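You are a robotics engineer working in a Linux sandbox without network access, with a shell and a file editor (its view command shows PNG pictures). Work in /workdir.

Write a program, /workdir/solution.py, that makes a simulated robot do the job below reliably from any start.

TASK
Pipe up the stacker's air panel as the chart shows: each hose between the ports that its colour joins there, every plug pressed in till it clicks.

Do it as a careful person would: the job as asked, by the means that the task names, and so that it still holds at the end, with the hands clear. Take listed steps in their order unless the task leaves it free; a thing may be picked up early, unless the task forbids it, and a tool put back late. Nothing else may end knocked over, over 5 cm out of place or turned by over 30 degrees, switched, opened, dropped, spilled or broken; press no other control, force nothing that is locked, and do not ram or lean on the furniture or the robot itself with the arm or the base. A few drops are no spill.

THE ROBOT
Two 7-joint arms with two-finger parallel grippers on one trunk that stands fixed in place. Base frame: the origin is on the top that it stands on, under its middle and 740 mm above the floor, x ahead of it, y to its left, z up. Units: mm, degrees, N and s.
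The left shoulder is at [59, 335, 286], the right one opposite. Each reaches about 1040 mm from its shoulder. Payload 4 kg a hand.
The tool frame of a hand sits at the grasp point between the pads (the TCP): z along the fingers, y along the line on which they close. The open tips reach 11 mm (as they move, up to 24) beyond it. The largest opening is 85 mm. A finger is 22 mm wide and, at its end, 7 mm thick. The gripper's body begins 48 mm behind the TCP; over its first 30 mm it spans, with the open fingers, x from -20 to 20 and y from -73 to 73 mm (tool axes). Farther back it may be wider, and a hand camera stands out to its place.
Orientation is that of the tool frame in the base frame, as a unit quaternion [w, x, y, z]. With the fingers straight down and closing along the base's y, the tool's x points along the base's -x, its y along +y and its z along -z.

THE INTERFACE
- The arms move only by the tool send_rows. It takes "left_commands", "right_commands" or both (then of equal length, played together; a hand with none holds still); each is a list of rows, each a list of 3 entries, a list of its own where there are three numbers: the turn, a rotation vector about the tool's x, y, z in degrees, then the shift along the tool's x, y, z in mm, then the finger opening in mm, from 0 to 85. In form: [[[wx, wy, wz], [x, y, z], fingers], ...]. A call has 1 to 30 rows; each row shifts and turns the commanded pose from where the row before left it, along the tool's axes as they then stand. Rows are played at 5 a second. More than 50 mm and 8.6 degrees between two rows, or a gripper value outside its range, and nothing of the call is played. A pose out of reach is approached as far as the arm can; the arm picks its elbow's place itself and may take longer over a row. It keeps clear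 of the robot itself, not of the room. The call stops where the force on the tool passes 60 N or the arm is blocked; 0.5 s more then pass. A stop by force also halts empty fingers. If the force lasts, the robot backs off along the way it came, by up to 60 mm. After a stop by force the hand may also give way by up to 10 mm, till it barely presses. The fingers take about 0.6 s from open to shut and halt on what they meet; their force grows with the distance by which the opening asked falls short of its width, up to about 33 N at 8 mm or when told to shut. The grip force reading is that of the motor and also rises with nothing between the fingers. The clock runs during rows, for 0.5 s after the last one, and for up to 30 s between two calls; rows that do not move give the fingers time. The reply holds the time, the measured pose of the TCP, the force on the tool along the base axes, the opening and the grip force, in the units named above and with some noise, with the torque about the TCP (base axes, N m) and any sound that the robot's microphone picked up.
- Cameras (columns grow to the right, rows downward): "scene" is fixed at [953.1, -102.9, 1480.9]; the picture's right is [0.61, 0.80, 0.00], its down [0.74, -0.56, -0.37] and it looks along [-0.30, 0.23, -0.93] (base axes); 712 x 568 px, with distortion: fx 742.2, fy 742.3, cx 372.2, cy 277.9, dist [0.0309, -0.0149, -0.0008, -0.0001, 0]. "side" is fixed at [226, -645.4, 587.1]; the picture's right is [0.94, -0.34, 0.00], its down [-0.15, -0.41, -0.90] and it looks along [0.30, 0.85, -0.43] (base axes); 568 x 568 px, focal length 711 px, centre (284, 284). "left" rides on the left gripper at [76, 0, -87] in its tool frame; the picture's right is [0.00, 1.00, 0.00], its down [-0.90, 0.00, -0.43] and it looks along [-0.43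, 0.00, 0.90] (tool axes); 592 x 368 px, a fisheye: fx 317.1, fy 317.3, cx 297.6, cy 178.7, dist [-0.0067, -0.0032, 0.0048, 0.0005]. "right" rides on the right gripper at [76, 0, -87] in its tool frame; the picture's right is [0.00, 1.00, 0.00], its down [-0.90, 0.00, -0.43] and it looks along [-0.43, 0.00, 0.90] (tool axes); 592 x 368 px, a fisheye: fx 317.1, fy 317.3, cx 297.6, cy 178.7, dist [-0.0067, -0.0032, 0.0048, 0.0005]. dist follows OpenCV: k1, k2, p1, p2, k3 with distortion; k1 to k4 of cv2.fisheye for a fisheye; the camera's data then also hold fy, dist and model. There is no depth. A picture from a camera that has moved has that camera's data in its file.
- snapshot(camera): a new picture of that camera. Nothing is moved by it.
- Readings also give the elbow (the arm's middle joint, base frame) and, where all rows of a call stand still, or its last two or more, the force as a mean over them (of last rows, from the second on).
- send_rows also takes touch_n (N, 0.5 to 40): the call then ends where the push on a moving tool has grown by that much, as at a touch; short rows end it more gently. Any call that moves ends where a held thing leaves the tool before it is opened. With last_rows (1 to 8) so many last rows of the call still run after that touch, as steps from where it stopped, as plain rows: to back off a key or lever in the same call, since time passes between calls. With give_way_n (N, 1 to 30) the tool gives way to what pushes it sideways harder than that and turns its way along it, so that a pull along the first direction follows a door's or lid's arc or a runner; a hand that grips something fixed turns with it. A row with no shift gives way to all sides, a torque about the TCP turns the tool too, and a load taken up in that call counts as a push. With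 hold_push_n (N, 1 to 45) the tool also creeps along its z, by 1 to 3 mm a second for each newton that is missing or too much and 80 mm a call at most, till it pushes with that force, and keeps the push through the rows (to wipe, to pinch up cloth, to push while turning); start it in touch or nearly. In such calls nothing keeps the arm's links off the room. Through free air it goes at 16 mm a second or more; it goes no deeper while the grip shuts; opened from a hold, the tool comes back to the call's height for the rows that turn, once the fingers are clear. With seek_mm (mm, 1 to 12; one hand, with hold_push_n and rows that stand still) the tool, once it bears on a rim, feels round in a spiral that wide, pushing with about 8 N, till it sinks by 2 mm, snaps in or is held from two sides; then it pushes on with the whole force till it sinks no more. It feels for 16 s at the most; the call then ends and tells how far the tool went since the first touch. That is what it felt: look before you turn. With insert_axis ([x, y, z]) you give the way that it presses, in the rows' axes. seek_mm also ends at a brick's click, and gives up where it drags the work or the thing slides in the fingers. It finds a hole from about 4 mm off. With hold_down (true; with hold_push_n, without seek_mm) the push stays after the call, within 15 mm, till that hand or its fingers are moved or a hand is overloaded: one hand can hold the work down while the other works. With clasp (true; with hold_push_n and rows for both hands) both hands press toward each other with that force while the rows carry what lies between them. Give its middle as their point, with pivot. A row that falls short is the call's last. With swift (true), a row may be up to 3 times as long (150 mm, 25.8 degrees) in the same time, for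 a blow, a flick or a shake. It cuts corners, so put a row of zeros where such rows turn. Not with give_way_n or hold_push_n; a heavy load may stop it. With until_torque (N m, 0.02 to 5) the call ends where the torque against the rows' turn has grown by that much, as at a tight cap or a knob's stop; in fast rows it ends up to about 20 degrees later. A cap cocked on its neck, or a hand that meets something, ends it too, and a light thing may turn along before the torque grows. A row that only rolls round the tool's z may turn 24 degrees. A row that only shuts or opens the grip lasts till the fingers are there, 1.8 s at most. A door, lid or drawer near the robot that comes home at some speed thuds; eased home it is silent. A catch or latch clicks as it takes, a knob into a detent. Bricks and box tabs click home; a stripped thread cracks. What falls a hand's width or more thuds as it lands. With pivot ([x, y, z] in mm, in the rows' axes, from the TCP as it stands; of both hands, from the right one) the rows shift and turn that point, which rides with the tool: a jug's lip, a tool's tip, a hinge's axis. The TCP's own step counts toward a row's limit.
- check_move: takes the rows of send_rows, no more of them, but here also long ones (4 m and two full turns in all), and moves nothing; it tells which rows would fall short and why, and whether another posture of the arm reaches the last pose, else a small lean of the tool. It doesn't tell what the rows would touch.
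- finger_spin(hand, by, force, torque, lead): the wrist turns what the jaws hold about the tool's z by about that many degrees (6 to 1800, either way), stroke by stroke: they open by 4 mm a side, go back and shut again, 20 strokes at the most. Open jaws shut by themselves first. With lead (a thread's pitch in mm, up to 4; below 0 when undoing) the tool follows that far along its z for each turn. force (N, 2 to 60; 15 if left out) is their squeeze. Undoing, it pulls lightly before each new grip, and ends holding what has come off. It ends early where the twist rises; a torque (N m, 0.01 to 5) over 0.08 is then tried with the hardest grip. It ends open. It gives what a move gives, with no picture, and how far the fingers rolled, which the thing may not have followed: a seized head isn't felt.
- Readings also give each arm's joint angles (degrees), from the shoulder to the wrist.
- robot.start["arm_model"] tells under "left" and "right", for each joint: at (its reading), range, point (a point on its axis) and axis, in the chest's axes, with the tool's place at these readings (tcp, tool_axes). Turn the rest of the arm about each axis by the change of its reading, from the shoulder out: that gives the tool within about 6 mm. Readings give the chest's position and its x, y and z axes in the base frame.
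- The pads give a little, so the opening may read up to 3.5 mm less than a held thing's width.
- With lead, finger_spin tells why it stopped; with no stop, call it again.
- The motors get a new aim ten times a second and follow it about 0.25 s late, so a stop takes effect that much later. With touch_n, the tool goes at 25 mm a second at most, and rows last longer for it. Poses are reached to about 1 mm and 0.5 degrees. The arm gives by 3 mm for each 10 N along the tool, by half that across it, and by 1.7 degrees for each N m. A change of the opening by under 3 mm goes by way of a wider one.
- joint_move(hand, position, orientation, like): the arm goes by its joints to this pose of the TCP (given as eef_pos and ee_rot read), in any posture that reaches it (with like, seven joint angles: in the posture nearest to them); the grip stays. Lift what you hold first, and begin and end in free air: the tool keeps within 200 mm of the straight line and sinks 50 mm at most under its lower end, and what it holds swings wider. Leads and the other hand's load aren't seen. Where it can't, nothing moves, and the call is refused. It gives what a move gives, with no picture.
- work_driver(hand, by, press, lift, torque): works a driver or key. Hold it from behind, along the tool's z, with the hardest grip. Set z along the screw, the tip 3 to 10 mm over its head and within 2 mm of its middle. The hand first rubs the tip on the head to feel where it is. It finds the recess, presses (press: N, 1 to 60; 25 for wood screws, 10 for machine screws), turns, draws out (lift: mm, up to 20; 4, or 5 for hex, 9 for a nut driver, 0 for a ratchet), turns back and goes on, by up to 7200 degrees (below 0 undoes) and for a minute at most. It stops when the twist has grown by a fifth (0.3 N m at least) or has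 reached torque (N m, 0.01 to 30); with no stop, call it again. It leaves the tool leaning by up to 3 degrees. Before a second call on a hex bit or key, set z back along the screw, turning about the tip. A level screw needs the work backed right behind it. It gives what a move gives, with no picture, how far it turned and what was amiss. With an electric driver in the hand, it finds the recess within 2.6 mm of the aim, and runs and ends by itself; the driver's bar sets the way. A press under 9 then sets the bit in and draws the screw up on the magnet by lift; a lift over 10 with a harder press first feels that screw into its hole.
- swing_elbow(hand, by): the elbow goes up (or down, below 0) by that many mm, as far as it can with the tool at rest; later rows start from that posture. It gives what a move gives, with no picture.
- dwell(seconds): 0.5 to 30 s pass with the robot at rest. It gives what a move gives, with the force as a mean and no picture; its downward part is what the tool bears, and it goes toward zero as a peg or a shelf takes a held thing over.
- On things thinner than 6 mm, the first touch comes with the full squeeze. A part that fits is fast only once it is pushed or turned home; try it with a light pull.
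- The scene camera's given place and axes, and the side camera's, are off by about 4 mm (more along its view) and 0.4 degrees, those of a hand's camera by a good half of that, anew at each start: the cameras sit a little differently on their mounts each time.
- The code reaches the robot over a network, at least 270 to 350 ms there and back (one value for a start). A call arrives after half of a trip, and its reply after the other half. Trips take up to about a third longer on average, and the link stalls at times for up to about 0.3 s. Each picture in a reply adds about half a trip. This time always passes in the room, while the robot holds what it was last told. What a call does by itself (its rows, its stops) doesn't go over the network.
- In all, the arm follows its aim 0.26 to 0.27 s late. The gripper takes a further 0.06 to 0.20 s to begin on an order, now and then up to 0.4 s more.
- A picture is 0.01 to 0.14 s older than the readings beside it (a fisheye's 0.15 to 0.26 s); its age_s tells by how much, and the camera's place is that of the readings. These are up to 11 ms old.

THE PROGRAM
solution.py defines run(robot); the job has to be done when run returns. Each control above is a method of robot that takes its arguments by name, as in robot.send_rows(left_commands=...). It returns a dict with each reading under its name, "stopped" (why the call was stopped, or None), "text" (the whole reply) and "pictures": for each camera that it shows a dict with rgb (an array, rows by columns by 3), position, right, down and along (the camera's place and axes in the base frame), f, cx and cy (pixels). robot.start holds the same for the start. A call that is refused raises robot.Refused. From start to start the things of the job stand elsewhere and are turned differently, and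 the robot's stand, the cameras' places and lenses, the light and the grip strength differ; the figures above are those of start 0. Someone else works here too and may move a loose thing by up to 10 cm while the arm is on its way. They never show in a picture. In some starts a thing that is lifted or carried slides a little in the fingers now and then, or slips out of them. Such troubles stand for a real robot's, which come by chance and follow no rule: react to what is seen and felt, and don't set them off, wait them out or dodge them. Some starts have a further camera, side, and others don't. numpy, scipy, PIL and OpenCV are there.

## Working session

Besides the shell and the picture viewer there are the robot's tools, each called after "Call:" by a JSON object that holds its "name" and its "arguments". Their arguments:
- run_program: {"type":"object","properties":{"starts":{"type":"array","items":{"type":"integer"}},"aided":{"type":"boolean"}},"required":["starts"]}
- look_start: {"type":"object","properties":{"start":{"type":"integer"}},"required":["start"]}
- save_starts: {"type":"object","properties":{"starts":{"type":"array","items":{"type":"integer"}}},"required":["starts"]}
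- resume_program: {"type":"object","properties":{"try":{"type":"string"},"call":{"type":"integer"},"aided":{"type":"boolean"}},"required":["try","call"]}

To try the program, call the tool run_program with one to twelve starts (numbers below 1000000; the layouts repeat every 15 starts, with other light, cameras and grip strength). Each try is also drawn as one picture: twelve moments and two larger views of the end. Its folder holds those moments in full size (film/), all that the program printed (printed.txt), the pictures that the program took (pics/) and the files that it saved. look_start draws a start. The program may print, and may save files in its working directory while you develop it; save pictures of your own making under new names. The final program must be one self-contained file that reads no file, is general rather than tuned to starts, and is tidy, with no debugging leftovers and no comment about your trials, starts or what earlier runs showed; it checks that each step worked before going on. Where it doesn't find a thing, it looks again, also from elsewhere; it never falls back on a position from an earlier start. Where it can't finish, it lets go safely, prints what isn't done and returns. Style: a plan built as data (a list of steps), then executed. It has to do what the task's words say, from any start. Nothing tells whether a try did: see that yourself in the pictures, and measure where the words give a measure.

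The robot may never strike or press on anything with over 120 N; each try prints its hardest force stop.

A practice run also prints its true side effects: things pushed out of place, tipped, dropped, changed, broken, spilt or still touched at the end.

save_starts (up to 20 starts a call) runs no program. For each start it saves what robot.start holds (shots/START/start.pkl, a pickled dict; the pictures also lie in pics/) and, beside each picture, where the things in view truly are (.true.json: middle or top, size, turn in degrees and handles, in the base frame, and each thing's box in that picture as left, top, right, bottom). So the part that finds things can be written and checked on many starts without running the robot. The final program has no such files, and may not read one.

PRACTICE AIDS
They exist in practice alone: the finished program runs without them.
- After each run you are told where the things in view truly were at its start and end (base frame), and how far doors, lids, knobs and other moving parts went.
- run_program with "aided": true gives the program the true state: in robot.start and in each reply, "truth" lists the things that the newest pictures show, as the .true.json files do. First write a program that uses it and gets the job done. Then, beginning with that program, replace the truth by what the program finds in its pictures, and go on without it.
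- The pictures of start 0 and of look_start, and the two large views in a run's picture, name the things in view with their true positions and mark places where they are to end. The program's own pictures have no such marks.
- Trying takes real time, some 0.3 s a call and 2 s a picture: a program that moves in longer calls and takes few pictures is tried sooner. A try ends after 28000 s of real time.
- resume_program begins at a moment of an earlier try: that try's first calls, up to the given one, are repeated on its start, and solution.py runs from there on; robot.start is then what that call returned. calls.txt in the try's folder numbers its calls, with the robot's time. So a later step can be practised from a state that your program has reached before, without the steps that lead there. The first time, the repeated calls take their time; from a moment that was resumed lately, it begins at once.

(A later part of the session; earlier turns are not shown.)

```bash
cd /workdir/dev; head -c 29000 src/70_plan.py
```

```text
# ---------------------------------------------------------------- choosing how to hold and seat a plug

TILTS = np.arange(35.0, 76.0, 10.0)   # of the fingers toward the nipple, from square to the plug
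PICK_TILTS = 3                        # of these, so many suit a plug that lies on the bench
ROLLS = np.arange(0.0, 360.0, 15.0)   # the sides of a plug that the hand may come from
BENDS = (-102.0, 102.0)               # from that side round to the other plug, as a hose hangs if it isn't twisted
NARROW_OPENING, OPENING, WIDE_OPENING = 23.0, 32.0, 48.0
HOVER = NIPPLE_LENGTH + 12.0          # over its seat, where a plug is looked at once more
LIFT = 125.0                          # at which a hose held by one plug hangs free of the bench
HURDLE_GAPS = np.array([12, 30, 55])  # by which a plug's middle may pass over another hose
HASTES = np.array([1, 0.45, 2.2])     # for a plug that turns evenly, early or late on its way
STAGING_COST = 14.0                   # of laying a hose out anew before it is picked up
PAUSE_COST = 3.0                      # of leaving a hose half fitted for a while
HAND_COSTS = np.array([0.0, 2.0])


def grip_pose(tilt, depth, side=1, back=0.0):
    """The tool in a plug's frame; side 1 has the camera at the nipple's end.

    The pads' tips go this deep past the axis and stay 4 mm short of the port, or that much farther back.
    """
    t = np.radians(np.asarray(tilt, float))[..., None]
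    z, along = np.cos(t) * [-1, 0, 0] + np.sin(t) * UP, np.sin(t) * [1, 0, 0] + np.cos(t) * UP
    place = np.where(t < 0, -2.0, SLEEVE_HALF - 4 - 22 * np.cos(t)).clip(-9) - np.asarray(back)[..., None]
    corner = np.multiply.outer(depth, [-1, 0, 0]) + place * UP
    return Pose(corner + np.where(t < 0, -11, 11) * along - 23.5 * z, frame(z, np.asarray(side)[..., None] * along))


def grip_depth(plug):
    return 7.0 if plug.lying else 9.5


def cheapest(costs, most):
    """The indices of the lowest costs that aren't blocked, lowest first."""
    order = np.argsort(costs, None)[:most]
    return zip(*np.unravel_index(order[costs.ravel()[order] < BLOCKED], costs.shape))


def strain(swing, twist):
    """The cost of swinging an arch round its seated plug, and of turning the other plug beyond that."""
    return 3 * (swing / 100) ** 4 + 3 * (twist / 90) ** 2 + 3 * (twist / 110) ** 6


def at_angles(costs, angles):
    """Costs that are given at even steps round the compass, for these angles."""
    return np.interp(angles, np.linspace(0, 360, len(costs), endpoint=False), costs, period=360)


@dataclass
class Handling:
    """One way to take a plug and bring it somewhere."""
    hand: str
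    plug: Plug
    start: Pose             # the plug's frame as it is taken
    grip: Pose              # the tool in that frame
    way: list               # the frames that it then passes in straight lines
    cost: float
    end: Pose               # the plug's frame where it is let go
    port: str = None        # None if it is only set down elsewhere
    bend: float = 0.0       # for a first plug: the compass angle from its frame's x to the other plug
    prospects: dict = None  # for a first plug, by port: the costs of its rolls and of the other plug's landings
    stands: tuple = None    # postures to come in from, with their costs and tool poses


class Planner:
    """Weighs the ways to hold plugs, by hand, tilt and roll, against what is in the way."""

    def __init__(self, rig, room, pilot):
        self.rig, self.room, self.pilot = rig, room, pilot
        self.shunned = []  # tool poses of handlings that failed
        self.kept = {}
        self.pauses = {}   # for a hose that waits half fitted: its first port, and the hose that is fitted meanwhile

    def hard_cost(self, tools, opening=OPENING):
        """The cost of the hand's nearness to bench, panel, chart and robot."""
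        spheres = hand_spheres(opening)
        points = tools.points(spheres[:, :3])
        bench = self.room.bench_gap(points) - spheres[:, 3]
        pads, rest = bench[..., :PADS].min(-1), bench[..., PADS:].min(-1)
        far = (self.room.far_gap(points) - spheres[:, 3]).min(-1)
        cost = 2 * shortfall(pads, 3) + 10 * shortfall(rest, 14) + 14 * shortfall(far, 45)
        return cost + BLOCKED * ((pads < -1.5) | (rest < 1) | (far < 8))

    @staticmethod
    def soft_cost(tools, cloud, lifts=(45, 90, 145, 205)):
        """The cost of the hand's nearness to hoses at these poses, as it backs off, and above them."""
        spheres = hand_spheres(OPENING)
        ways = [tools.backed(back) for back in (0, 35, 70)] + [tools.shifted(lift * UP) for lift in lifts]
        touch = np.max([cloud.cost(way.points(spheres[:, :3]), spheres[:, 3], 14).clip(0, 30) for way in ways[:4]], 0)
        return touch + snag_cost(np.min([cloud.clearance(way) for way in ways], 0))

    def reach_costs(self, tools):
        """The cost of the best posture of each arm for each pose."""
        costs = np.full((len(HANDS), len(tools.p)), BLOCKED)
        for cost, hand in zip(costs, HANDS):
            index, q = self.rig.arms[hand].postures(tools)
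            np.minimum.at(cost, index, self.pilot.posture_cost(hand, q, hoses=False))
            cost += self.stretch_cost(hand, tools, LIFT + 40).clip(0, 15)
        return costs + HAND_COSTS[:, None]

    def rate(self, tools, own, clouds):
        """Costs by (what is in the way, hand, pose): first what is always there, then each cloud."""
        costs = np.zeros((1 + len(clouds), len(HANDS), len(tools.p)))
        costs[0] = self.hard_cost(tools) + sum(
            8 * shortfall(norm(tools.p - old.p) / 40 + norm(turn_of(old.R.T @ tools.R)) / 50, 1) for old in self.shunned)
        free = np.flatnonzero(costs[0, 0] < BLOCKED)
        costs[0][:, free] += self.reach_costs(tools[free])
        free = np.flatnonzero(costs[0].min(0) < BLOCKED)
        if len(free):
            costs[0][:, free] += self.soft_cost(tools[free], own, [])
            for cost, cloud in zip(costs[1:], clouds):
                cost[:, free] = self.soft_cost(tools[free], cloud)
        return costs

    def holds(self, plug, hose, clouds):
        """The costs of holding this plug of this hose, by (what is in the way, hand, tilt, roll)."""
        tilt, roll = grid(TILTS, ROLLS)
        tools = plug.frames(roll) * grip_pose(tilt, grip_depth(plug))
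        costs = self.rate(tools, Cloud(hose.beads(plug)), clouds)
        costs[0] += np.abs(tilt - 52) / 12 + (4 * (wrap(roll) / 15) ** 2 if plug.middle[2] < 20 and plug.lying else 0)
        return costs.reshape(costs.shape[:2] + (len(TILTS), len(ROLLS)))

    def rough_holds(self, plug, hose):
        """Ways to take a plug, or its hose close to it, only to move it: frames, grips and costs by hand."""
        on_bench = plug.lying and plug.middle[2] < 20
        tilt, side, roll, back = grid([-60, -45, -30, -15, 15, 35, 55], [1, -1], [-12, 0, 12] if on_bench else ROLLS[::2], [0, 18, 38])
        starts, grips = plug.frames(roll), grip_pose(tilt, np.where(back, 5.5 if plug.lying else 8, grip_depth(plug)), side, back)
        costs = self.rate(starts * grips, Cloud(hose.beads(plug)), [self.pilot.cloud]).sum(0)
        costs += np.abs(wrap(roll)) / (4 if on_bench else 40) * plug.lying + 0.5 * (side < 0) + 5 * (back > 0)
        return starts, grips, costs + 20 * ramp(plug.match, 0.65, 0.4)

    def openings(self, hose, plug, tool):
        """The openings with which to try reaching for a plug in turn: a narrow one fits between close neighbours."""
        pads = hand_spheres(OPENING)[:PADS]
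        others = Cloud(self.room.cloud(hose.colour).beads, hose.beads(plug))
        crowded = others.cost(tool.points(pads[:, :3]), pads[:, 3], 3) > 1.5
        return [NARROW_OPENING] if crowded else [OPENING, NARROW_OPENING]

    def hanging(self, seated, azimuth):
        """The hose as it stands when one plug is seated and the arch points this way."""
        place = seated.middle * [1, 1, 0] + ARCH_SPAN * heading(azimuth)
        place = place + (self.room.ground(place) + SLEEVE_HALF + NIPPLE_LENGTH) * UP
        return Hose(seated.colour, [seated, Plug(seated.colour, place, -UP, GUESSED)])

    def landing_costs(self, port):
        """By compass angle from a first plug in this port: the risk that the other one lands on or against something."""
        azimuth, off, span = grid(ROLLS, [-6, 0, 6], ARCH_SPAN + np.array([-9, 0, 9]))
        places = self.room.port(port) * [1, 1, 0] + span[:, None] * heading(azimuth + off) + 31 * UP
        gaps = np.minimum(self.room.bench_gap(places) / 14, self.room.far_gap(places) / 35 + 0.34) - SLEEVE_RADIUS / 14
        return 20 * shortfall(gaps.clip(0), 1).reshape(len(ROLLS), -1).mean(1)

    def load_cost(self, work):
        """A cost for tool poses by what the hose that hangs from the fingers would come near."""
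        room, plug_frame = self.room, work.grip.inverse()
        shape = np.array([(0, 25), (0, -60), (3, -120), (10, -175), (35, -195), (55, -160), (65, -100), (72, -40),
                          (76, 20)]) @ [heading(-work.bend), UP]
        droop = np.array([0, 5, 15, 30, 55, 80, 100, 110, 115])[:, None] * UP

        def cost(tools):
            frames = tools * plug_frame
            points = frames.points(shape) - droop
            gaps = np.minimum(room.bench_gap(points) + 25, room.far_gap(points) - 10).min(-1)
            upset = ramp(frames.R[..., 2, 0], -0.1, -0.7) + ramp(frames.R[..., 2, 2], 0.3, 0.9)
            return (shortfall(gaps.clip(-20), 50) + self.pilot.cloud.cost(points, 20, 35) + 0.7 * upset
                    + 0.6 * ramp(room.edge_gap(points).mean(-1), 90, 0) + 0.15 * ramp(frames.p[..., 2], 150, 500))

        return cost

    def arch(self, colour):
        """The hose as it will stand in the end."""
        return Cloud(Hose(colour, [self.room.seated(colour, port) for port in self.room.hoses[colour].ports]).beads())

    def half_arch(self, colour, port):
        """The hose as it stands with one plug in this port and the other away from the panel's middle."""
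        seated = self.room.seated(colour, port)
        return Cloud(self.hanging(seated, bearing(seated.middle - self.room.panel.points(PANEL_MIDDLE))).beads())

    def landed_costs(self, seated, clouds):
        """The costs of taking a first plug's partner, by (what is in the way, where it lands, hand, tilt, roll)."""
        landings = []
        for azimuth in ROLLS[::2]:
            hose = self.hanging(seated, azimuth)
            costs = self.holds(hose.plugs[1], hose, clouds)
            drop = np.concatenate([hose.curve()[8::2], hose.plugs[1].middle + np.arange(0, 260, 20)[:, None] * UP])
            costs[0] += 12 * shortfall(self.room.far_gap(drop).min(), 45)
            costs[1:] += np.reshape([4 * cloud.cost(drop, 8, 30) for cloud in clouds], (-1, 1, 1, 1))
            landings.append(costs)
        return np.stack(landings, 1)

    def carry_costs(self, a, b, clouds):
        """The costs of bringing that partner to seat b, by (what is in the way, where it lands, hand, tilt, roll, new roll)."""
        share, out = np.array([0.2, 0.5, 0.8]), (b.middle - a.middle) * [1, 1, 0]
        swing = wrap(bearing(out) - ROLLS[::2])[:, None]
        places = (ARCH_SPAN + share * (norm(out) - ARCH_SPAN))[:, None] * heading(ROLLS[::2, None] + share * swing)
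        twist = wrap(ROLLS - ROLLS[:, None] - swing[..., None])
        passed = ROLLS[:, None] + np.multiply.outer(share ** HASTES[:, None], swing[..., None] + twist)
        _, station, landing, _, _ = np.indices(passed.shape, sparse=True)
        passed = np.rint(passed / ROLLS[1]).astype(int) % len(ROLLS)
        held = a.frames(ROLLS) * grip_pose(TILTS[:, None], grip_depth(a))
        costs = []
        for cloud in [Cloud(), *clouds]:
            height = max(130, cloud.hurdle(a.middle, b.middle) + HURDLE_GAPS[0])
            tools = held.shifted(places[:, :, None, None] + (height - a.middle[2]) * UP)
            cost = snag_cost(cloud.clearance(tools)) + [self.stretch_cost(hand, tools, 0) for hand in HANDS]
            costs.append(np.float32(cost.clip(0, 60))[:, landing, station, :, passed].max(1).min(0).transpose(0, 3, 4, 1, 2))
        return np.float32([costs[0] + strain(swing[..., None], twist)[:, None, None]] + [cost - costs[0] for cost in costs[1:]])

    def tables(self, hose, clouds):
        """By first port: the costs of seating the first plug, of taking, carrying and seating the second, and of waiting.

        They are kept while the hoses in the way stay as they are.
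        """
        key = (hose.colour, len(self.shunned), *(cloud.arches.tobytes() for cloud in clouds))
        if key not in self.kept:
            self.kept[key] = {}
            for a, b in itertools.permutations(self.room.seated(hose.colour, port) for port in hose.ports):
                places = a.middle[:2] + ARCH_SPAN * heading(ROLLS)[:, None, :2]
                waiting = [25 * shortfall(norm(places - cloud.arches[:, :2]).min(-1), 130) for cloud in clouds]
                self.kept[key][a.port] = (
                    self.holds(a, Hose(a.colour, [a]), clouds), self.landed_costs(a, clouds), self.carry_costs(a, b, clouds),
                    self.holds(b, Hose(a.colour, [a, b]), clouds), np.array(waiting))

    def prospects(self, tables, present, coming):
        """By first port: the costs of the seating by (hand, tilt, roll), and of all the rest by where the other plug lands.

        Of what is in the way in the tables, some is present all along and some comes between the two plugs.
        """
        result = {}
        for port, (first, *rest, waiting) in tables.items():
            take, carry, second = (np.tensordot([1, *np.add(present, coming)], table, 1) for table in rest)
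            finish = (take[..., None] + carry + second[:, :, None]).min((1, 2, 3, 4)).clip(0, 100)
            result[port] = (np.tensordot([1, *present], first, 1),
                            at_angles(finish, ROLLS) + self.landing_costs(port) + np.dot(coming, waiting))
        return result

    def outlook(self, hose):
        """A hose's prospects as things stand now."""
        port, inner = self.pauses.get(hose.colour, (None, None))
        if inner is None:
            return self.prospects(self.tables(hose, [self.pilot.cloud]), [1], [0])
        prospects = self.prospects(self.tables(hose, [self.pilot.cloud, self.arch(inner)]), [1, 0], [0, 1])
        return {name: (first + 25 * (name != port), finish) for name, (first, finish) in prospects.items()}

    @staticmethod
    def seating_costs(prospects):
        """The cost of the whole hose by (first port, bend, hand, tilt, roll) of the first seating."""
        return np.array([[first + at_angles(finish, ROLLS + bend) for bend in BENDS] for first, finish in prospects.values()])

    def pick_costs(self, hose):
        """The cost of picking a loose hose up, by (bend, hand, tilt), with the plug and roll."""
        costs = np.full((2, len(HANDS), len(TILTS)), BLOCKED)
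        choices = np.empty(costs.shape, object)
        for plug in hose.plugs:
            holds = self.holds(plug, hose, [self.room.cloud(hose.colour)]).sum(0) + 20 * ramp(plug.match, 0.65, 0.4)
            for hand, tilt in np.ndindex(holds.shape[:2]):
                roll = ROLLS[holds[hand, tilt].argmin()]
                side = hose.side(plug)
                if holds[hand, tilt].min() < costs[side, hand, tilt]:
                    costs[side, hand, tilt], choices[side, hand, tilt] = holds[hand, tilt].min(), (plug, roll)
        return costs, choices

    def order(self):
        """The order in which the hoses are least in each other's way, as pairs of a colour and the plugs then seated.

        Of two hoses that cross, one may wait with its first plug seated till the other is in.
        """
        hoses = self.room.hoses
        self.pilot.take_stock()
        arches = {colour: self.arch(colour) for colour in hoses}
        crossing = [(a, b) for a, b in itertools.permutations(hoses, 2) if arches[a].hurdle(*map(self.room.port, hoses[b].ports))]
        things, tables, picks = {}, {}, {}
        for colour, hose in hoses.items():
            things[colour] = {other: arches[other] for other in hoses if other != colour} | {
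                port: self.half_arch(a, port) for a, b in crossing if b == colour for port in hoses[a].ports}
            tables[colour] = self.tables(hose, things[colour].values())
            picks[colour] = np.minimum(self.pick_costs(hose)[0], STAGING_COST + BLOCKED * (TILTS > TILTS[PICK_TILTS - 1]))

        def costs(colour, present, coming=()):
            prospects = self.prospects(tables[colour], *([int(name in names) for name in things[colour]] for names in (present, coming)))
            return dict(zip(prospects, (self.seating_costs(prospects) + picks[colour][..., None]).min((1, 2, 3, 4))))

        @functools.cache
        def rest(done):
            turns = [(min(costs(colour, done).values()), [(colour, 2)], {}) for colour in hoses if colour not in done]
            turns += [(cost + min(costs(b, done | {port}).values()) + PAUSE_COST, [(a, 1), (b, 2), (a, 2)], {a: (port, b)})
                      for a, b in crossing if not done & {a, b} for port, cost in costs(a, done, [b]).items()]
            plans = [(cost + after[0], steps + after[1], pauses | after[2]) for cost, steps, pauses in turns
                     for after in [rest(done | {colour for colour, _ in steps})]]
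            return min(plans, key=lambda plan: plan[0], default=(0, [], {}))

        _, steps, self.pauses = rest(frozenset())
        return steps

    def complete(self, option):
        """Adds to a handling the postures from which the arm can do all of it, and the least cost of these."""
        hand, pilot, arm = option.hand, self.pilot, self.rig.arms[option.hand]
        tool = option.start * option.grip
        q = arm.postures(Pose.joined([tool]))[1]
        if not len(q):
            option.cost = BLOCKED
            return option
        end, costs = pilot.trace(hand, q, [tool] + [pose * option.grip for pose in option.way])
        if option.prospects:
            over, over_costs, _ = self.over(hand, option.end * option.grip)
            costs += (np.abs(end[:, None] - over).max(-1) / 40 + over_costs).min(-1, initial=BLOCKED)
        else:
            leaving = self.ways_out(hand, end, option.way[-1] * option.grip, pilot.cloud)[1]
            costs += leaving.reshape(-1, len(q)).min(0) / 2
        stands, coming, tools = self.ways_out(hand, q, tool, self.room.cloud())
        option.stands = stands, np.resize(costs, len(coming)) + coming / 2 + BLOCKED * (coming >= BLOCKED), tools
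        option.cost += (option.stands[1] + 0.2 * pilot.travel_time(hand, option.stands[0])).min()
        return option

    def ways_out(self, hand, q, tool, cloud):
        """The postures out in the open to which these lead in a straight line, their costs and tool poses."""
        exits = list(self.pilot.exits(hand, tool, cloud))
        traced = [self.pilot.trace(hand, q, [tool, end]) for end, _ in exits]
        return (np.concatenate([ends for ends, _ in traced]),
                np.concatenate([strain + cost for (_, strain), (_, cost) in zip(traced, exits)]),
                Pose.joined([end for end, _ in exits for _ in q]))

    def over(self, hand, tool, lifts=(150, 220, 300)):
        """The postures from which the tool can come straight down to this pose, their costs and tool poses."""
        q = self.rig.arms[hand].postures(Pose.joined([tool]))[1]
        if not len(q):
            return q, np.zeros(0), tool
        tools, postures, costs = [tool], [q], [np.zeros(len(q))]
        for lift in lifts:
            tools.append(tool.shifted(lift * UP))
            q, cost = self.pilot.trace(hand, q, tools[-2:])
            postures.append(q)
            costs.append(np.maximum(cost, costs[-1]))
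        costs[1] = costs[1] + 6
        return np.concatenate(postures[1:]), np.concatenate(costs[1:]), Pose.joined([t for t in tools[1:] for _ in q])

    def best(self, options, most):
        """The cheapest of the first few handlings once their postures are worked out, or None."""
        best = None
        for tried, option in enumerate(options):
            limit = BLOCKED if best is None else best.cost
            if best is not None and tried >= most:
                break
            if option.cost < limit - 1 and self.complete(option).cost < limit:
                best = option
        return best

    def first_plug(self, hose, fussy):
        """How to seat one plug of a hose that lies loose; None if it can't be or, when fussy, is better laid out anew."""
        self.pilot.take_stock(carried=hose.colour)
        prospects = self.outlook(hose)
        picks, choices = self.pick_costs(hose)
        seatings = self.seating_costs(prospects)
        costs = seatings + picks[..., None]
        costs[costs > seatings[..., :PICK_TILTS, :].min() + (STAGING_COST if fussy else 60)] = BLOCKED

        def options():
            for i, bend, hand, tilt, roll in cheapest(costs, 40):
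                (plug, pick_roll), port = choices[bend, hand, tilt], list(prospects)[i]
                start, seat = plug.frames(pick_roll), self.room.seated(hose.colour, port).frames(ROLLS[roll])
                yield Handling(HANDS[hand], plug, start, grip_pose(TILTS[tilt], grip_depth(plug)), [start.shifted(LIFT * UP)],
                               costs[i, bend, hand, tilt, roll], seat, port, BENDS[bend],
                               {name: (first[hand, tilt], finish) for name, (first, finish) in prospects.items()})

        return self.best(options(), 6)

    def turn_to_land(self, work):
        """Chooses a held first plug's port and roll anew for how the other plug hangs; tells whether they change."""
        rolls, ports = np.arange(0.0, 360.0, 5.0), list(work.prospects)
        change = np.abs(wrap(rolls - bearing(work.end.R[:, 0])))
        costs = np.array([at_angles(first, rolls) + at_angles(finish, rolls + work.bend) + change / 40 + 0.4 * (change > 1)
                          + 4 * (port != work.port) for port, (first, finish) in work.prospects.items()])
        for i, j in cheapest(costs, 30):
            if ports[i] == work.port and change[j] < 1:
                break
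            seat = self.room.seated(work.plug.colour, ports[i]).frames(rolls[j])
            if self.over(work.hand, seat * work.grip)[1].min(initial=BLOCKED) < BLOCKED:
                work.port, work.end = ports[i], seat
                return True
        return False

    @staticmethod
    def upright(plug):
        """The least turn that stands a plug on its nipple."""
        return turn(unit(np.cross(plug.axis, -UP)) * angle_between(plug.axis, -UP))

    def second_plug(self, hose, fussy):
        """How to seat the plug that hangs from the arch; None if it can't be or, when fussy, is better stood elsewhere."""
        port = next(port for port in hose.ports if port != hose.seated[0].port)
        self.pilot.take_stock(carried=hose.colour)
        anchor, plug, seated = hose.seated[0], hose.loose[0], self.room.seated(hose.colour, port)
        takes = self.holds(plug, hose, [self.pilot.cloud]).sum(0)
        seats = self.holds(seated, Hose(hose.colour, [anchor, seated]), [self.pilot.cloud]).sum(0)
        starts, ends = plug.frames(ROLLS), seated.frames(ROLLS)
        swing = wrap(bearing(seated.middle - anchor.middle) - bearing(plug.middle - anchor.middle))
        twist = wrap(ROLLS - bearing(apply(self.upright(plug), starts.R[..., 0]))[:, None] - swing)
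        costs = takes[..., None] + seats[:, :, None] + strain(swing, twist)
        if fussy and costs.min() > self.finish_costs(hose).min() + takes.min().clip(0, 5) + 2 * STAGING_COST:
            return None

        def options():
            for hand, tilt, i, j in cheapest(costs, 60):
                grip = grip_pose(TILTS[tilt], grip_depth(plug))
                way, cost = self.way_round(HANDS[hand], anchor, starts[i], ends[j], swing + twist[i, j], grip)
                yield Handling(HANDS[hand], plug, starts[i], grip, way, costs[hand, tilt, i, j] + cost, ends[j], port)

        return self.best(options(), 14)

    def finish_costs(self, hose):
        """The cost of seating a hose's second plug, by the compass angle at which it would stand from the first."""
        return self.outlook(hose)[hose.seated[0].port][1]

    def badly_placed(self, hose):
        """Whether the plug that hangs from the arch is worth standing elsewhere."""
        self.pilot.take_stock(carried=hose.colour)
        costs = self.finish_costs(hose)
        return at_angles(costs, bearing(hose.loose[0].middle - hose.seated[0].middle)) > costs.min() + 1.5 * STAGING_COST

    def shifting(self, hose):
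        """How to take the plug that hangs from the arch out of a bad place and stand it in a better one, or None."""
        self.pilot.take_stock(carried=hose.colour)
        anchor, plug = hose.seated[0], hose.loose[0]
        swings = wrap(ROLLS - bearing(plug.middle - anchor.middle))
        landings = self.finish_costs(hose) + np.abs(swings) / 15
        starts, grips, takes = self.rough_holds(plug, hose)
        options = []
        for (hand, i), (j,) in itertools.product(cheapest(takes, 6), cheapest(landings, 3)):
            yaws = swings[j] + np.array([0, -40, 40])
            ends = Pose(np.tile(self.hanging(anchor, ROLLS[j]).plugs[1].middle, (len(yaws), 1)),
                        spin(UP, yaws) @ self.upright(plug) @ starts.R[i])
            costs = self.rate(ends * grips[i], Cloud(), [self.pilot.cloud]).sum(0)[hand] + [0, 3, 3]
            for k, in cheapest(costs, 1):
                way, cost = self.way_round(HANDS[hand], anchor, starts[i], ends[k], yaws[k], grips[i])
                options.append(Handling(HANDS[hand], plug, starts[i], grips[i], way, takes[hand, i] + landings[j] + costs[k] + cost, ends[k]))
        return self.best(sorted(options, key=lambda option: option.cost), 6)

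    def way_round(self, hand, anchor, start, seat, yaw, grip):
        """The best way for a plug round the hose's seated end to just over its new seat, and its cost."""
        share, spheres, others = np.linspace(0, 1, 7), hand_spheres(16), self.pilot.cloud
        own = Cloud(Hose(anchor.colour, [anchor]).beads(anchor), Hose(anchor.colour, [anchor]).beads()[:30])
        out = [(pose.p - anchor.middle) * [1, 1, 0] for pose in (start, seat)]
        angle = bearing(out[0]) + share * wrap(bearing(out[1]) - bearing(out[0]))
        tipped = turn(ramp(share, -0.1, 0.6)[:, None] * turn_of(turn(-yaw * UP) @ seat.R @ start.R.T)) @ start.R
        best, hurdle = (None, np.inf), others.hurdle(anchor.middle, seat.p)
        heights = hurdle + HURDLE_GAPS if hurdle > 100 else [115, 160, 205, 245, 280]
        for height, bulge, haste, ends in zip(*grid(heights, [0, -25, 45, 90], HASTES, [0.85, 0.55])):
            radius = norm(out[0]) + share * (norm(out[1]) - norm(out[0])) + bulge * np.sin(np.pi * share)
            level = np.maximum(height * np.array([ends, ends + 0.3, 1, 1, 1, ends + 0.3, ends]).clip(0, 1), max(start.p[2], seat.p[2]) + 40)
            taut = np.hypot(radius, 1.25 * (level - anchor.middle[2])).max()
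            cost = 15 * ramp(taut, 240, 320) ** 2 + height / 200 + abs(bulge) / 200 + 0.5 * (haste != 1) + 1.5 * (ends < 0.8)
            if taut > 320 or cost > best[1]:
                continue
            places = anchor.middle * [1, 1, 0] + radius[:, None] * heading(angle) + level[:, None] * UP
            way = [Pose(p, R) for p, R in zip(places, spin(UP, yaw * share ** haste) @ tipped)] + [seat.shifted(HOVER * UP)]
            frames = steps_through([start, *way], 22, 15)[1:]
            tools = frames * grip
            points = tools.points(spheres[:, :3])
            touch = (2 * others.cost(frames.points([[0, 0, s] for s in (20, 0, -25, -60)]), 7, 25)
                     + sum(cloud.cost(points, spheres[:, 3], 14) + snag_cost(cloud.clearance(tools)) for cloud in (others, own)))
            cost += touch.max() + self.hard_cost(tools[2:], 16).max() + self.stretch_cost(hand, tools, 0).max()
            best = min(best, (way, cost), key=lambda found: found[1])
        return best

    @staticmethod
    def shape(hose, plug):
        """Points of a loose hose in the frame of one of its plugs, flattened as it would lie."""
        points = np.concatenate([hose.curve()[::3]] + [p.at(np.array([22, -12])) for p in hose.plugs])
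        return plug.frames(0).local(points) * [0, 1, 1]

    def wishes(self, hose, plug):
        """The best ways to pick a loose hose up: the hand, the tool's pose in this plug's frame and the cost of the rest."""
        costs = self.seating_costs(self.outlook(hose)).min((0, 4))[..., :PICK_TILTS]
        wishes = []
        for end in hose.plugs:
            place = plug.frames(0).inverse() * end.frames(0)
            place = Pose(place.p * [0, 1, 1], frame(place.R[:, 2] * [0, 1, 1],
```

```bash
cd /workdir/dev; tail -c +29001 src/70_plan.py; cat src/75_watch.py
```

```text
 [1, 0, 0]))
            wishes += [(HANDS[hand], place * grip_pose(TILTS[tilt], 7.0), costs[hose.side(end), hand, tilt])
                       for hand, tilt in np.ndindex(costs.shape[1:])]
        wishes.sort(key=lambda wish: wish[2])
        return [wish for wish in wishes[:6] if wish[2] < wishes[0][2] + 20]

    def places(self, plug, shape, wishes):
        """Frames in which this plug could lie on the bench to be picked up well, and their costs."""
        x, y, yaw = grid(np.arange(-390, 391, 30), np.arange(-390, 391, 30), ROLLS)
        frames = Pose(plug.middle * [1, 1, 0] + np.stack([x, y, SLEEVE_RADIUS + 0 * x], -1), frame(heading(yaw), UP))
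        points = frames.points(shape) * [1, 1, 0] + SLEEVE_RADIUS * UP
        outside = self.room.outside(points).max(-1)
        frames, points, outside = (v[outside < 40] for v in (frames, points, outside))
        body = frames.points([[0, 0, 24], [0, 0, 0], [0, 0, -35]])
        ground = self.room.ground(frames.points([(0, y, z) for y in (-28, 28) for z in (-35, 0, 35)]))
        costs = (4 * ramp(outside, 0, 40) + 10 * shortfall(self.room.bench_gap(points + 22 * UP).min(-1), 24)
                 + 20 * shortfall(self.room.far_gap(points).min(-1), 50) + self.pilot.cloud.cost(points, 4, 20).clip(0, 4)
                 + 8 * self.pilot.cloud.cost(body, 10, 25) + 12 * shortfall(self.room.edge_gap(points).min(-1) - 15, 45)
                 + BLOCKED * (self.room.edge_gap(points).min(-1) < 25) + BLOCKED * (ground.max(-1) > 0))
        costs += norm(frames.p - plug.middle) / 80 + angle_between(frames.R[..., 2], plug.axis) / 60
        rest = np.array([cost + 2 * self.stretch_cost(hand, frames * tool) for hand, tool, cost in wishes])
        keep = np.argsort(costs + rest.min(0))[:400]
        frames, costs = frames[keep], costs[keep] + np.min(
            [cost[keep] + 2 * self.rate(frames[keep] * tool, Cloud(), [self.pilot.cloud]).sum(0)[HANDS.index(hand)]
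             for (hand, tool, _), cost in zip(wishes, rest)], 0)
        return frames[costs < BLOCKED], costs[costs < BLOCKED]

    def stretch_cost(self, hand, tools, lift=LIFT):
        """A quick estimate of how far an arm must stretch to reach these poses and lift from them."""
        spare = np.minimum(self.rig.arms[hand].spare(tools), self.rig.arms[hand].spare(tools.shifted(lift * UP)))
        return 7 * shortfall(spare, 60) + BLOCKED * (spare < LEAST_SPARE)

    def put_downs(self, frames, costs, hand, grip, most):
        """The best frames in which to let a plug go at these places, its nipple dipped if need be, with their costs."""
        place, dip = grid(np.arange(len(costs)), [0, 15, 30])
        ends = frames[place] * Pose(dip[:, None] * [0.27, 0, 0], spin(np.array([0, -1.0, 0]), dip))
        total = costs[place] + dip / 15 + self.stretch_cost(hand, ends * grip)
        keep = np.argsort(total)[:200]
        total = total[keep] + self.rate(ends[keep] * grip, Cloud(), [self.pilot.cloud]).sum(0)[HANDS.index(hand)]
        return [(ends[keep[i]], total[i]) for i, in cheapest(total, most)]

    @staticmethod
    def way_down(end, shape):
        """A way down to the bench that lands the drooping other plug first and then draws away from it."""
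        return [end.shifted(55 * UP + 25 * np.sign(shape[:, 1].sum()) * end.R[:, 1]), end.shifted(14 * UP)]

    def staging(self, hose):
        """How to lay a hose out anew so that it can be picked up at a useful tilt, or None."""
        self.pilot.take_stock(carried=hose.colour)
        options = []
        for plug in hose.plugs:
            shape = self.shape(hose, plug)
            starts, grips, takes = self.rough_holds(plug, hose)
            frames, costs = self.places(plug, shape, self.wishes(hose, plug))
            costs += 15 * shortfall(norm(frames.p - plug.middle) + angle_between(frames.R[..., 2], plug.axis), 90)
            for hand, i in cheapest(takes, 5 if len(costs) else 0):
                for end, cost in self.put_downs(frames, costs, HANDS[hand], grips[i], 3):
                    lift = (LIFT + self.room.ground(line(starts.p[i], end.p, 12)).max()) * UP
                    way = [starts[i].shifted(lift), end.shifted(lift)]
                    swept = steps_through(way, 30, 12).points(shape) - 35 * UP
                    cost += 2 * self.pilot.cloud.cost(swept, 8, 25).max() + 10 * shortfall(self.room.far_gap(swept).min(), 35)
                    options.append(Handling(HANDS[hand], plug, starts[i], grips[i], way + self.way_down(end, shape),
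                                            takes[hand, i] + cost, end))
        return self.best(sorted(options, key=lambda option: option.cost), 6)


# ---------------------------------------------------------------- looking about

class Scout:
    """Keeps the room up to date with the cameras, using one hand at a time."""

    def __init__(self, rig, room, pilot):
        self.rig, self.room, self.pilot = rig, room, pilot
        self.survey = Survey(room, rig.mounts)
        self.hand, self.surveyed = "left", set()
        self.views = []          # the hands' latest pictures
        self.readings = None     # the robot's, at the newest of these
        self.scene_panel = None  # where the scene camera puts the panel

    def look(self):
        """What the hand's camera shows from where it is."""
        if self.readings is not self.rig.now or self.views[-1].mount is not self.rig.mounts[self.hand]:
            self.views, self.readings = self.views[-7:] + [self.rig.look(self.hand)], self.rig.now
        return self.views[-1]

    def look_at(self, target, *sides, **rate):
        self.pilot.aim(self.hand, target, *sides, **rate)
        return self.look()

    def look_anew(self, target, distances, elevations, old):
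        """Looks at a place from close by, past whatever could hide it, and from another side than in these pictures."""
        sights = [view.pose.p - target for view in old if view.shows(target) and norm(view.pose.p - target) < 400]

        def rate(tools):
            eyes = tools.points([HAND_EYE])[:, 0] - target
            lines = target + unit(eyes)[:, None] * np.arange(24, 130, 12)[:, None]
            hidden = (12 * shortfall(self.room.bench_gap(lines - 10 * UP).min(-1).clip(0), 5)
                      + 2 * self.room.cloud().cost(lines, 2, 8).clip(0, 4) + 12 * unit(eyes)[:, 2] * (min(elevations) < 45))
            return norm(eyes) / 30 + hidden + sum(25 * shortfall(angle_between(eyes, sight), 70) for sight in sights)

        return self.look_at(target, distances, elevations, rate=rate)

    def scene(self):
        """A picture of the scene camera, which is set right by where the panel has been found to be."""
        view = self.rig.look("scene")
        if self.scene_panel is not None:
            view.mount.correction = view.given.inverse() * self.room.panel * self.scene_panel.inverse() * view.given
        return view

    def use(self, hand):
        """Goes on with this hand, the other one out of its way."""
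        if hand != self.hand:
            self.pilot.park(self.hand)
            self.hand = hand
        if hand not in self.surveyed:
            self.survey_ports()

    # ---- the panel and the chart

    def find_panel(self):
        """With the scene camera; failing that, also with the hands' cameras while the arms stand elsewhere."""
        room = self.room
        room.panel = self.scene_panel = find_panel(self.rig.look("scene"))
        for hand, aside in itertools.product(HANDS, (0, -220, 220)):
            if room.panel is None:
                self.pilot.stand_at(hand, self.rig.home[hand].shifted(np.array([[0, aside, 200], [-80, aside, 150]])))
                self.scene_panel = find_panel(self.rig.look("scene"))
                room.panel = self.scene_panel or find_panel(self.rig.look(hand))
        if room.panel is None:
            raise Setback("the panel isn't in view")
        room.claim(room.panel.points([(x, y, 0) for x in PANEL_BLOCKS[0, :2] for y in PANEL_BLOCKS[0, 2:4]]))
        self.hand = min(HANDS, key=lambda hand: norm(self.rig.arms[hand].shoulder - room.panel.p))
        self.pilot.park(other_hand(self.hand))

    @staticmethod
    def unlike(views):
        """A cost for tool poses that are turned like those of these pictures."""
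        return lambda tools: sum(8 * shortfall(norm(turn_of(view.tool.R.T @ tools.R)), 130) for view in views)

    def read_chart(self):
        """Finds the chart and learns from it which ports each colour joins."""
        room, colours = self.room, {}
        for attempt in range(6):
            target = room.panel.points([0, 350, 130]) if room.chart is None else room.chart.points([0, 70, 125])
            front = bearing(-room.panel.R[:, 1]) + np.array([-30, 0, 30])
            view = self.look_at(target, [360 + 25 * attempt], [45, 55], front, rate=self.unlike(self.views))
            chart = find_chart(view, norm(view.pose.p - target))
            if chart is not None:
                room.chart = chart
                colours.update(read_chart(view, chart))
            for colour, hose in room.hoses.items():
                hose.ports = [port for port in colours if colours[port] == colour]
            if all(len(hose.ports) == 2 for hose in room.hoses.values()):
                room.claim(room.chart.points([[-CHART_HALF_WIDTH, 0, 0], [CHART_HALF_WIDTH, 0, 0]]))
                return
        raise Setback("the chart can't be read")

    def survey_ports(self):
        """Looks at the ports from several sides, to learn the panel's pose and how the hand's camera sits."""
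        taken, count = [], 0
        for attempt in range(7):
            shift, distance = [(0, 270), (-70, 210), (70, 210)][attempt % 3]
            view = self.look_at(self.room.panel.points(PANEL_MIDDLE + [shift, 0, 0]), [distance, distance + 60, distance + 120],
                                [55, 70, 85], range(0, 360, 45), rate=self.unlike(taken))
            taken.append(view)
            count += self.survey.add(view, 7 if count else 14) >= 2
            if count >= 3:
                break
        if not count:
            raise Setback("the ports can't be made out")
        self.surveyed.add(self.hand)

    def gaping(self, view, plug):
        """Whether a picture shows the open mouth of the port in which this plug should sit."""
        mouth = self.room.port(plug.port)
        sight = view.pose.p - mouth
        return (view.shows(mouth + 9 * heading(np.arange(0, 360, 60))).all() and norm(sight) < 400
                and 0.3 < unit(sight)[2] < 0.87 and find_mouth(view, mouth, 2.0) is not None
                and view.sample(view.layer(plug.colour), plug.at(np.arange(-9, 4))).mean() < 0.4)

    def check_ports(self):
        """Looks till each seated plug has been seen in its port; one that isn't there is no longer taken as seated."""
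        doubted, gone, views = [plug for hose in self.room.hoses.values() for plug in hose.seated], [], []
        self.rig.pops = 0
        for attempt in range(8):
            if not doubted:
                break
            near = [plug.middle for plug in doubted if norm(plug.middle - doubted[attempt % len(doubted)].middle) < 210]
            with contextlib.suppress(Unreachable):
                views.append(view := self.look_anew(np.mean(near, 0), [270, 320, 370], [38, 50], views))
                gone += [plug for plug in doubted if self.gaping(view, plug)]
                doubted = [plug for plug in doubted if plug not in gone
                           and plug_match(view, plug.colour, plug.at(np.array([-1.0, 1.0])), np.array([-UP, -UP])).max() < 0.22]
        for plug in gone + doubted:
            self.room.hoses[plug.colour].plugs.remove(plug)

    # ---- the hoses

    def find_hoses(self):
        """Notes where the hoses lie, as far as the pictures show it."""
        room, scene = self.room, self.scene()
        for colour, hose in room.hoses.items():
            spotted = spot_lying(scene, colour, room.may_hold_plug, 4)
            for view in self.views:
                spotted += [settle([view], plug, room) for plug in spot_lying(view, colour, room.may_hold_plug) if plug.match > 0.35]
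            support = {plug: plug.match + 0.5 * sum(other.match ** 2 for other in spotted if norm(other.middle - plug.middle) < 14)
                       + 0.3 * bool(plug.views) for plug in spotted if plug.match > 0.42}
            hose.plugs = apart(sorted(support, key=support.get, reverse=True))[:2]
            if len(hose.plugs) == 2:
                fit_sway([scene], hose)
            room.claim(hose.beads()[:, :3])

    def refresh(self, hose, dismissed=()):
        """Brings a hose's loose plugs up to date with what the hand sees, and returns those that it sees."""
        view, room = self.look(), self.room
        if any(view in plug.views for plug in hose.loose):
            return [plug for plug in hose.loose if view in plug.views]

        def allowed(points):
            free = [norm(points - plug.middle) > 18 for plug in [*hose.seated, *dismissed]]
            near = [norm(points - plug.middle) < 0.8 * HOSE_LENGTH for plug in hose.seated]
            return np.all([room.may_hold_plug(points), points[..., 2] > -25, *free, *near], 0)

        fresh, known = spot(view, hose.colour, room, allowed), []
        for plug, anchor in itertools.product(fresh, hose.seated):
            plug.match *= 1 - 0.35 * ramp(norm(plug.middle - anchor.middle), 110, 200)
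        for plug in hose.loose:
            if view.shows(plug.at(np.array([-10, 10]))).all() and norm(plug.middle - view.pose.p) < 420:
                plug = follow_up(view, plug, fresh, room) or replace(plug, match=0.6 * plug.match)
            known.append(plug)
        seen = distinct([plug for plug in known + fresh if view in plug.views and plug.match > 0.36], view)
        plugs = sorted(seen + [plug for plug in known if view not in plug.views and plug.match > 0.3], key=lambda plug: -plug.match)
        if hose.seated and len(self.views) > 1 and not any(map(certain, plugs[:1])):
            sought = seek(self.views[-5:], hose.seated[0], allowed)
            if sought and (certain(sought) or sought.match > max([0.5] + [plug.match - 0.15 for plug in plugs])):
                plugs.insert(0, sought)
        hose.plugs = apart(hose.seated + plugs)[:2]
        return [plug for plug in hose.loose if view in plug.views]

    def leads(self, hose):
        """The places at which to seek a hose's loose plugs, the likeliest first."""
        room = self.room
        if hose.seated:
            anchor = hose.seated[0].middle
            for first in (0, 45):
                yield from [anchor] * 4 + list(anchor + 130 * heading(np.arange(first, 360, 90)) - 20 * UP)
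            return
        for _ in range(2):
            plugs = apart(distinct(spot_lying(scene := self.scene(), hose.colour, room.may_hold_plug, 4), scene), 120)
            yield from (plug.middle for plug in plugs[:2] if plug.match > 0.4)
            yield room.panel.points(PANEL_MIDDLE)
            self.pilot.park(self.hand)
        x, y = grid([-330, 270, -30, -520, 440], [-50, 170, 350])
        places = room.panel.points(np.stack([x, y, 0 * x + SLEEVE_RADIUS], -1))
        yield from places[room.may_hold_plug(places) & (room.outside(places) < 150)]

    def locate(self, hose):
        """Looks till one of a hose's loose plugs is known for certain, and the other one if it is near."""
        leads, dismissed, looked, close_looks = self.leads(hose), [], [], 0
        for _ in range(24):
            sure = [plug for plug in self.refresh(hose, dismissed) if certain(plug)]
            if sure and (len(hose.seated + sure) == 2 or close_looks >= 2 or close_looks and all(p.flat for p in hose.loose)):
                if not hose.seated:
                    self.room.claim(hose.beads()[:, :3])
                return
            if close_looks >= 4:
                dismissed, hose.plugs, close_looks = dismissed[-2:] + hose.loose, hose.seated, 0
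            looked = looked[-3:] + [self.look()]
            if hose.loose:
                plug, close_looks = hose.loose[0], close_looks + 1
                target = np.mean([p.middle for p in hose.loose if norm(p.middle - plug.middle) < 130], 0)
                sides = [170, 220, 280], [55, 75] if plug.lying else [30, 42, 55]
            else:
                target, sides = next(leads, None), ([280, 340], [32, 44, 56] if hose.seated else [60, 80])
                if target is None:
                    break
            with contextlib.suppress(Unreachable):
                self.look_anew(target, *sides, looked)
        raise Stuck(f"no loose {hose.colour} plug can be made out")

    def hanging(self, colour, held):
        """The compass angle at which a hose's other plug comes to hang from the one held here; None if it isn't seen."""
        def allowed(points):
            away = points - held
            return (np.abs(norm(away[..., :2]) - 90) < 60) & (away[..., 2] < -60) & (away[..., 2] > -200)

        angles = []
        for wait in (3, 1, 1, 2, 2):
            self.rig.call("dwell", seconds=wait)
            angles.append(next((bearing(plug.middle - held) for plug in spot(self.look(), colour, self.room, allowed)
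                                if plug.match > 0.4), np.nan))
            if len(angles) > 1 and (np.isnan(angles[-2:]).all() or abs(wrap(angles[-1] - angles[-2])) < 12):
                break
        return None if np.isnan(angles[-1]) else angles[-1]
```

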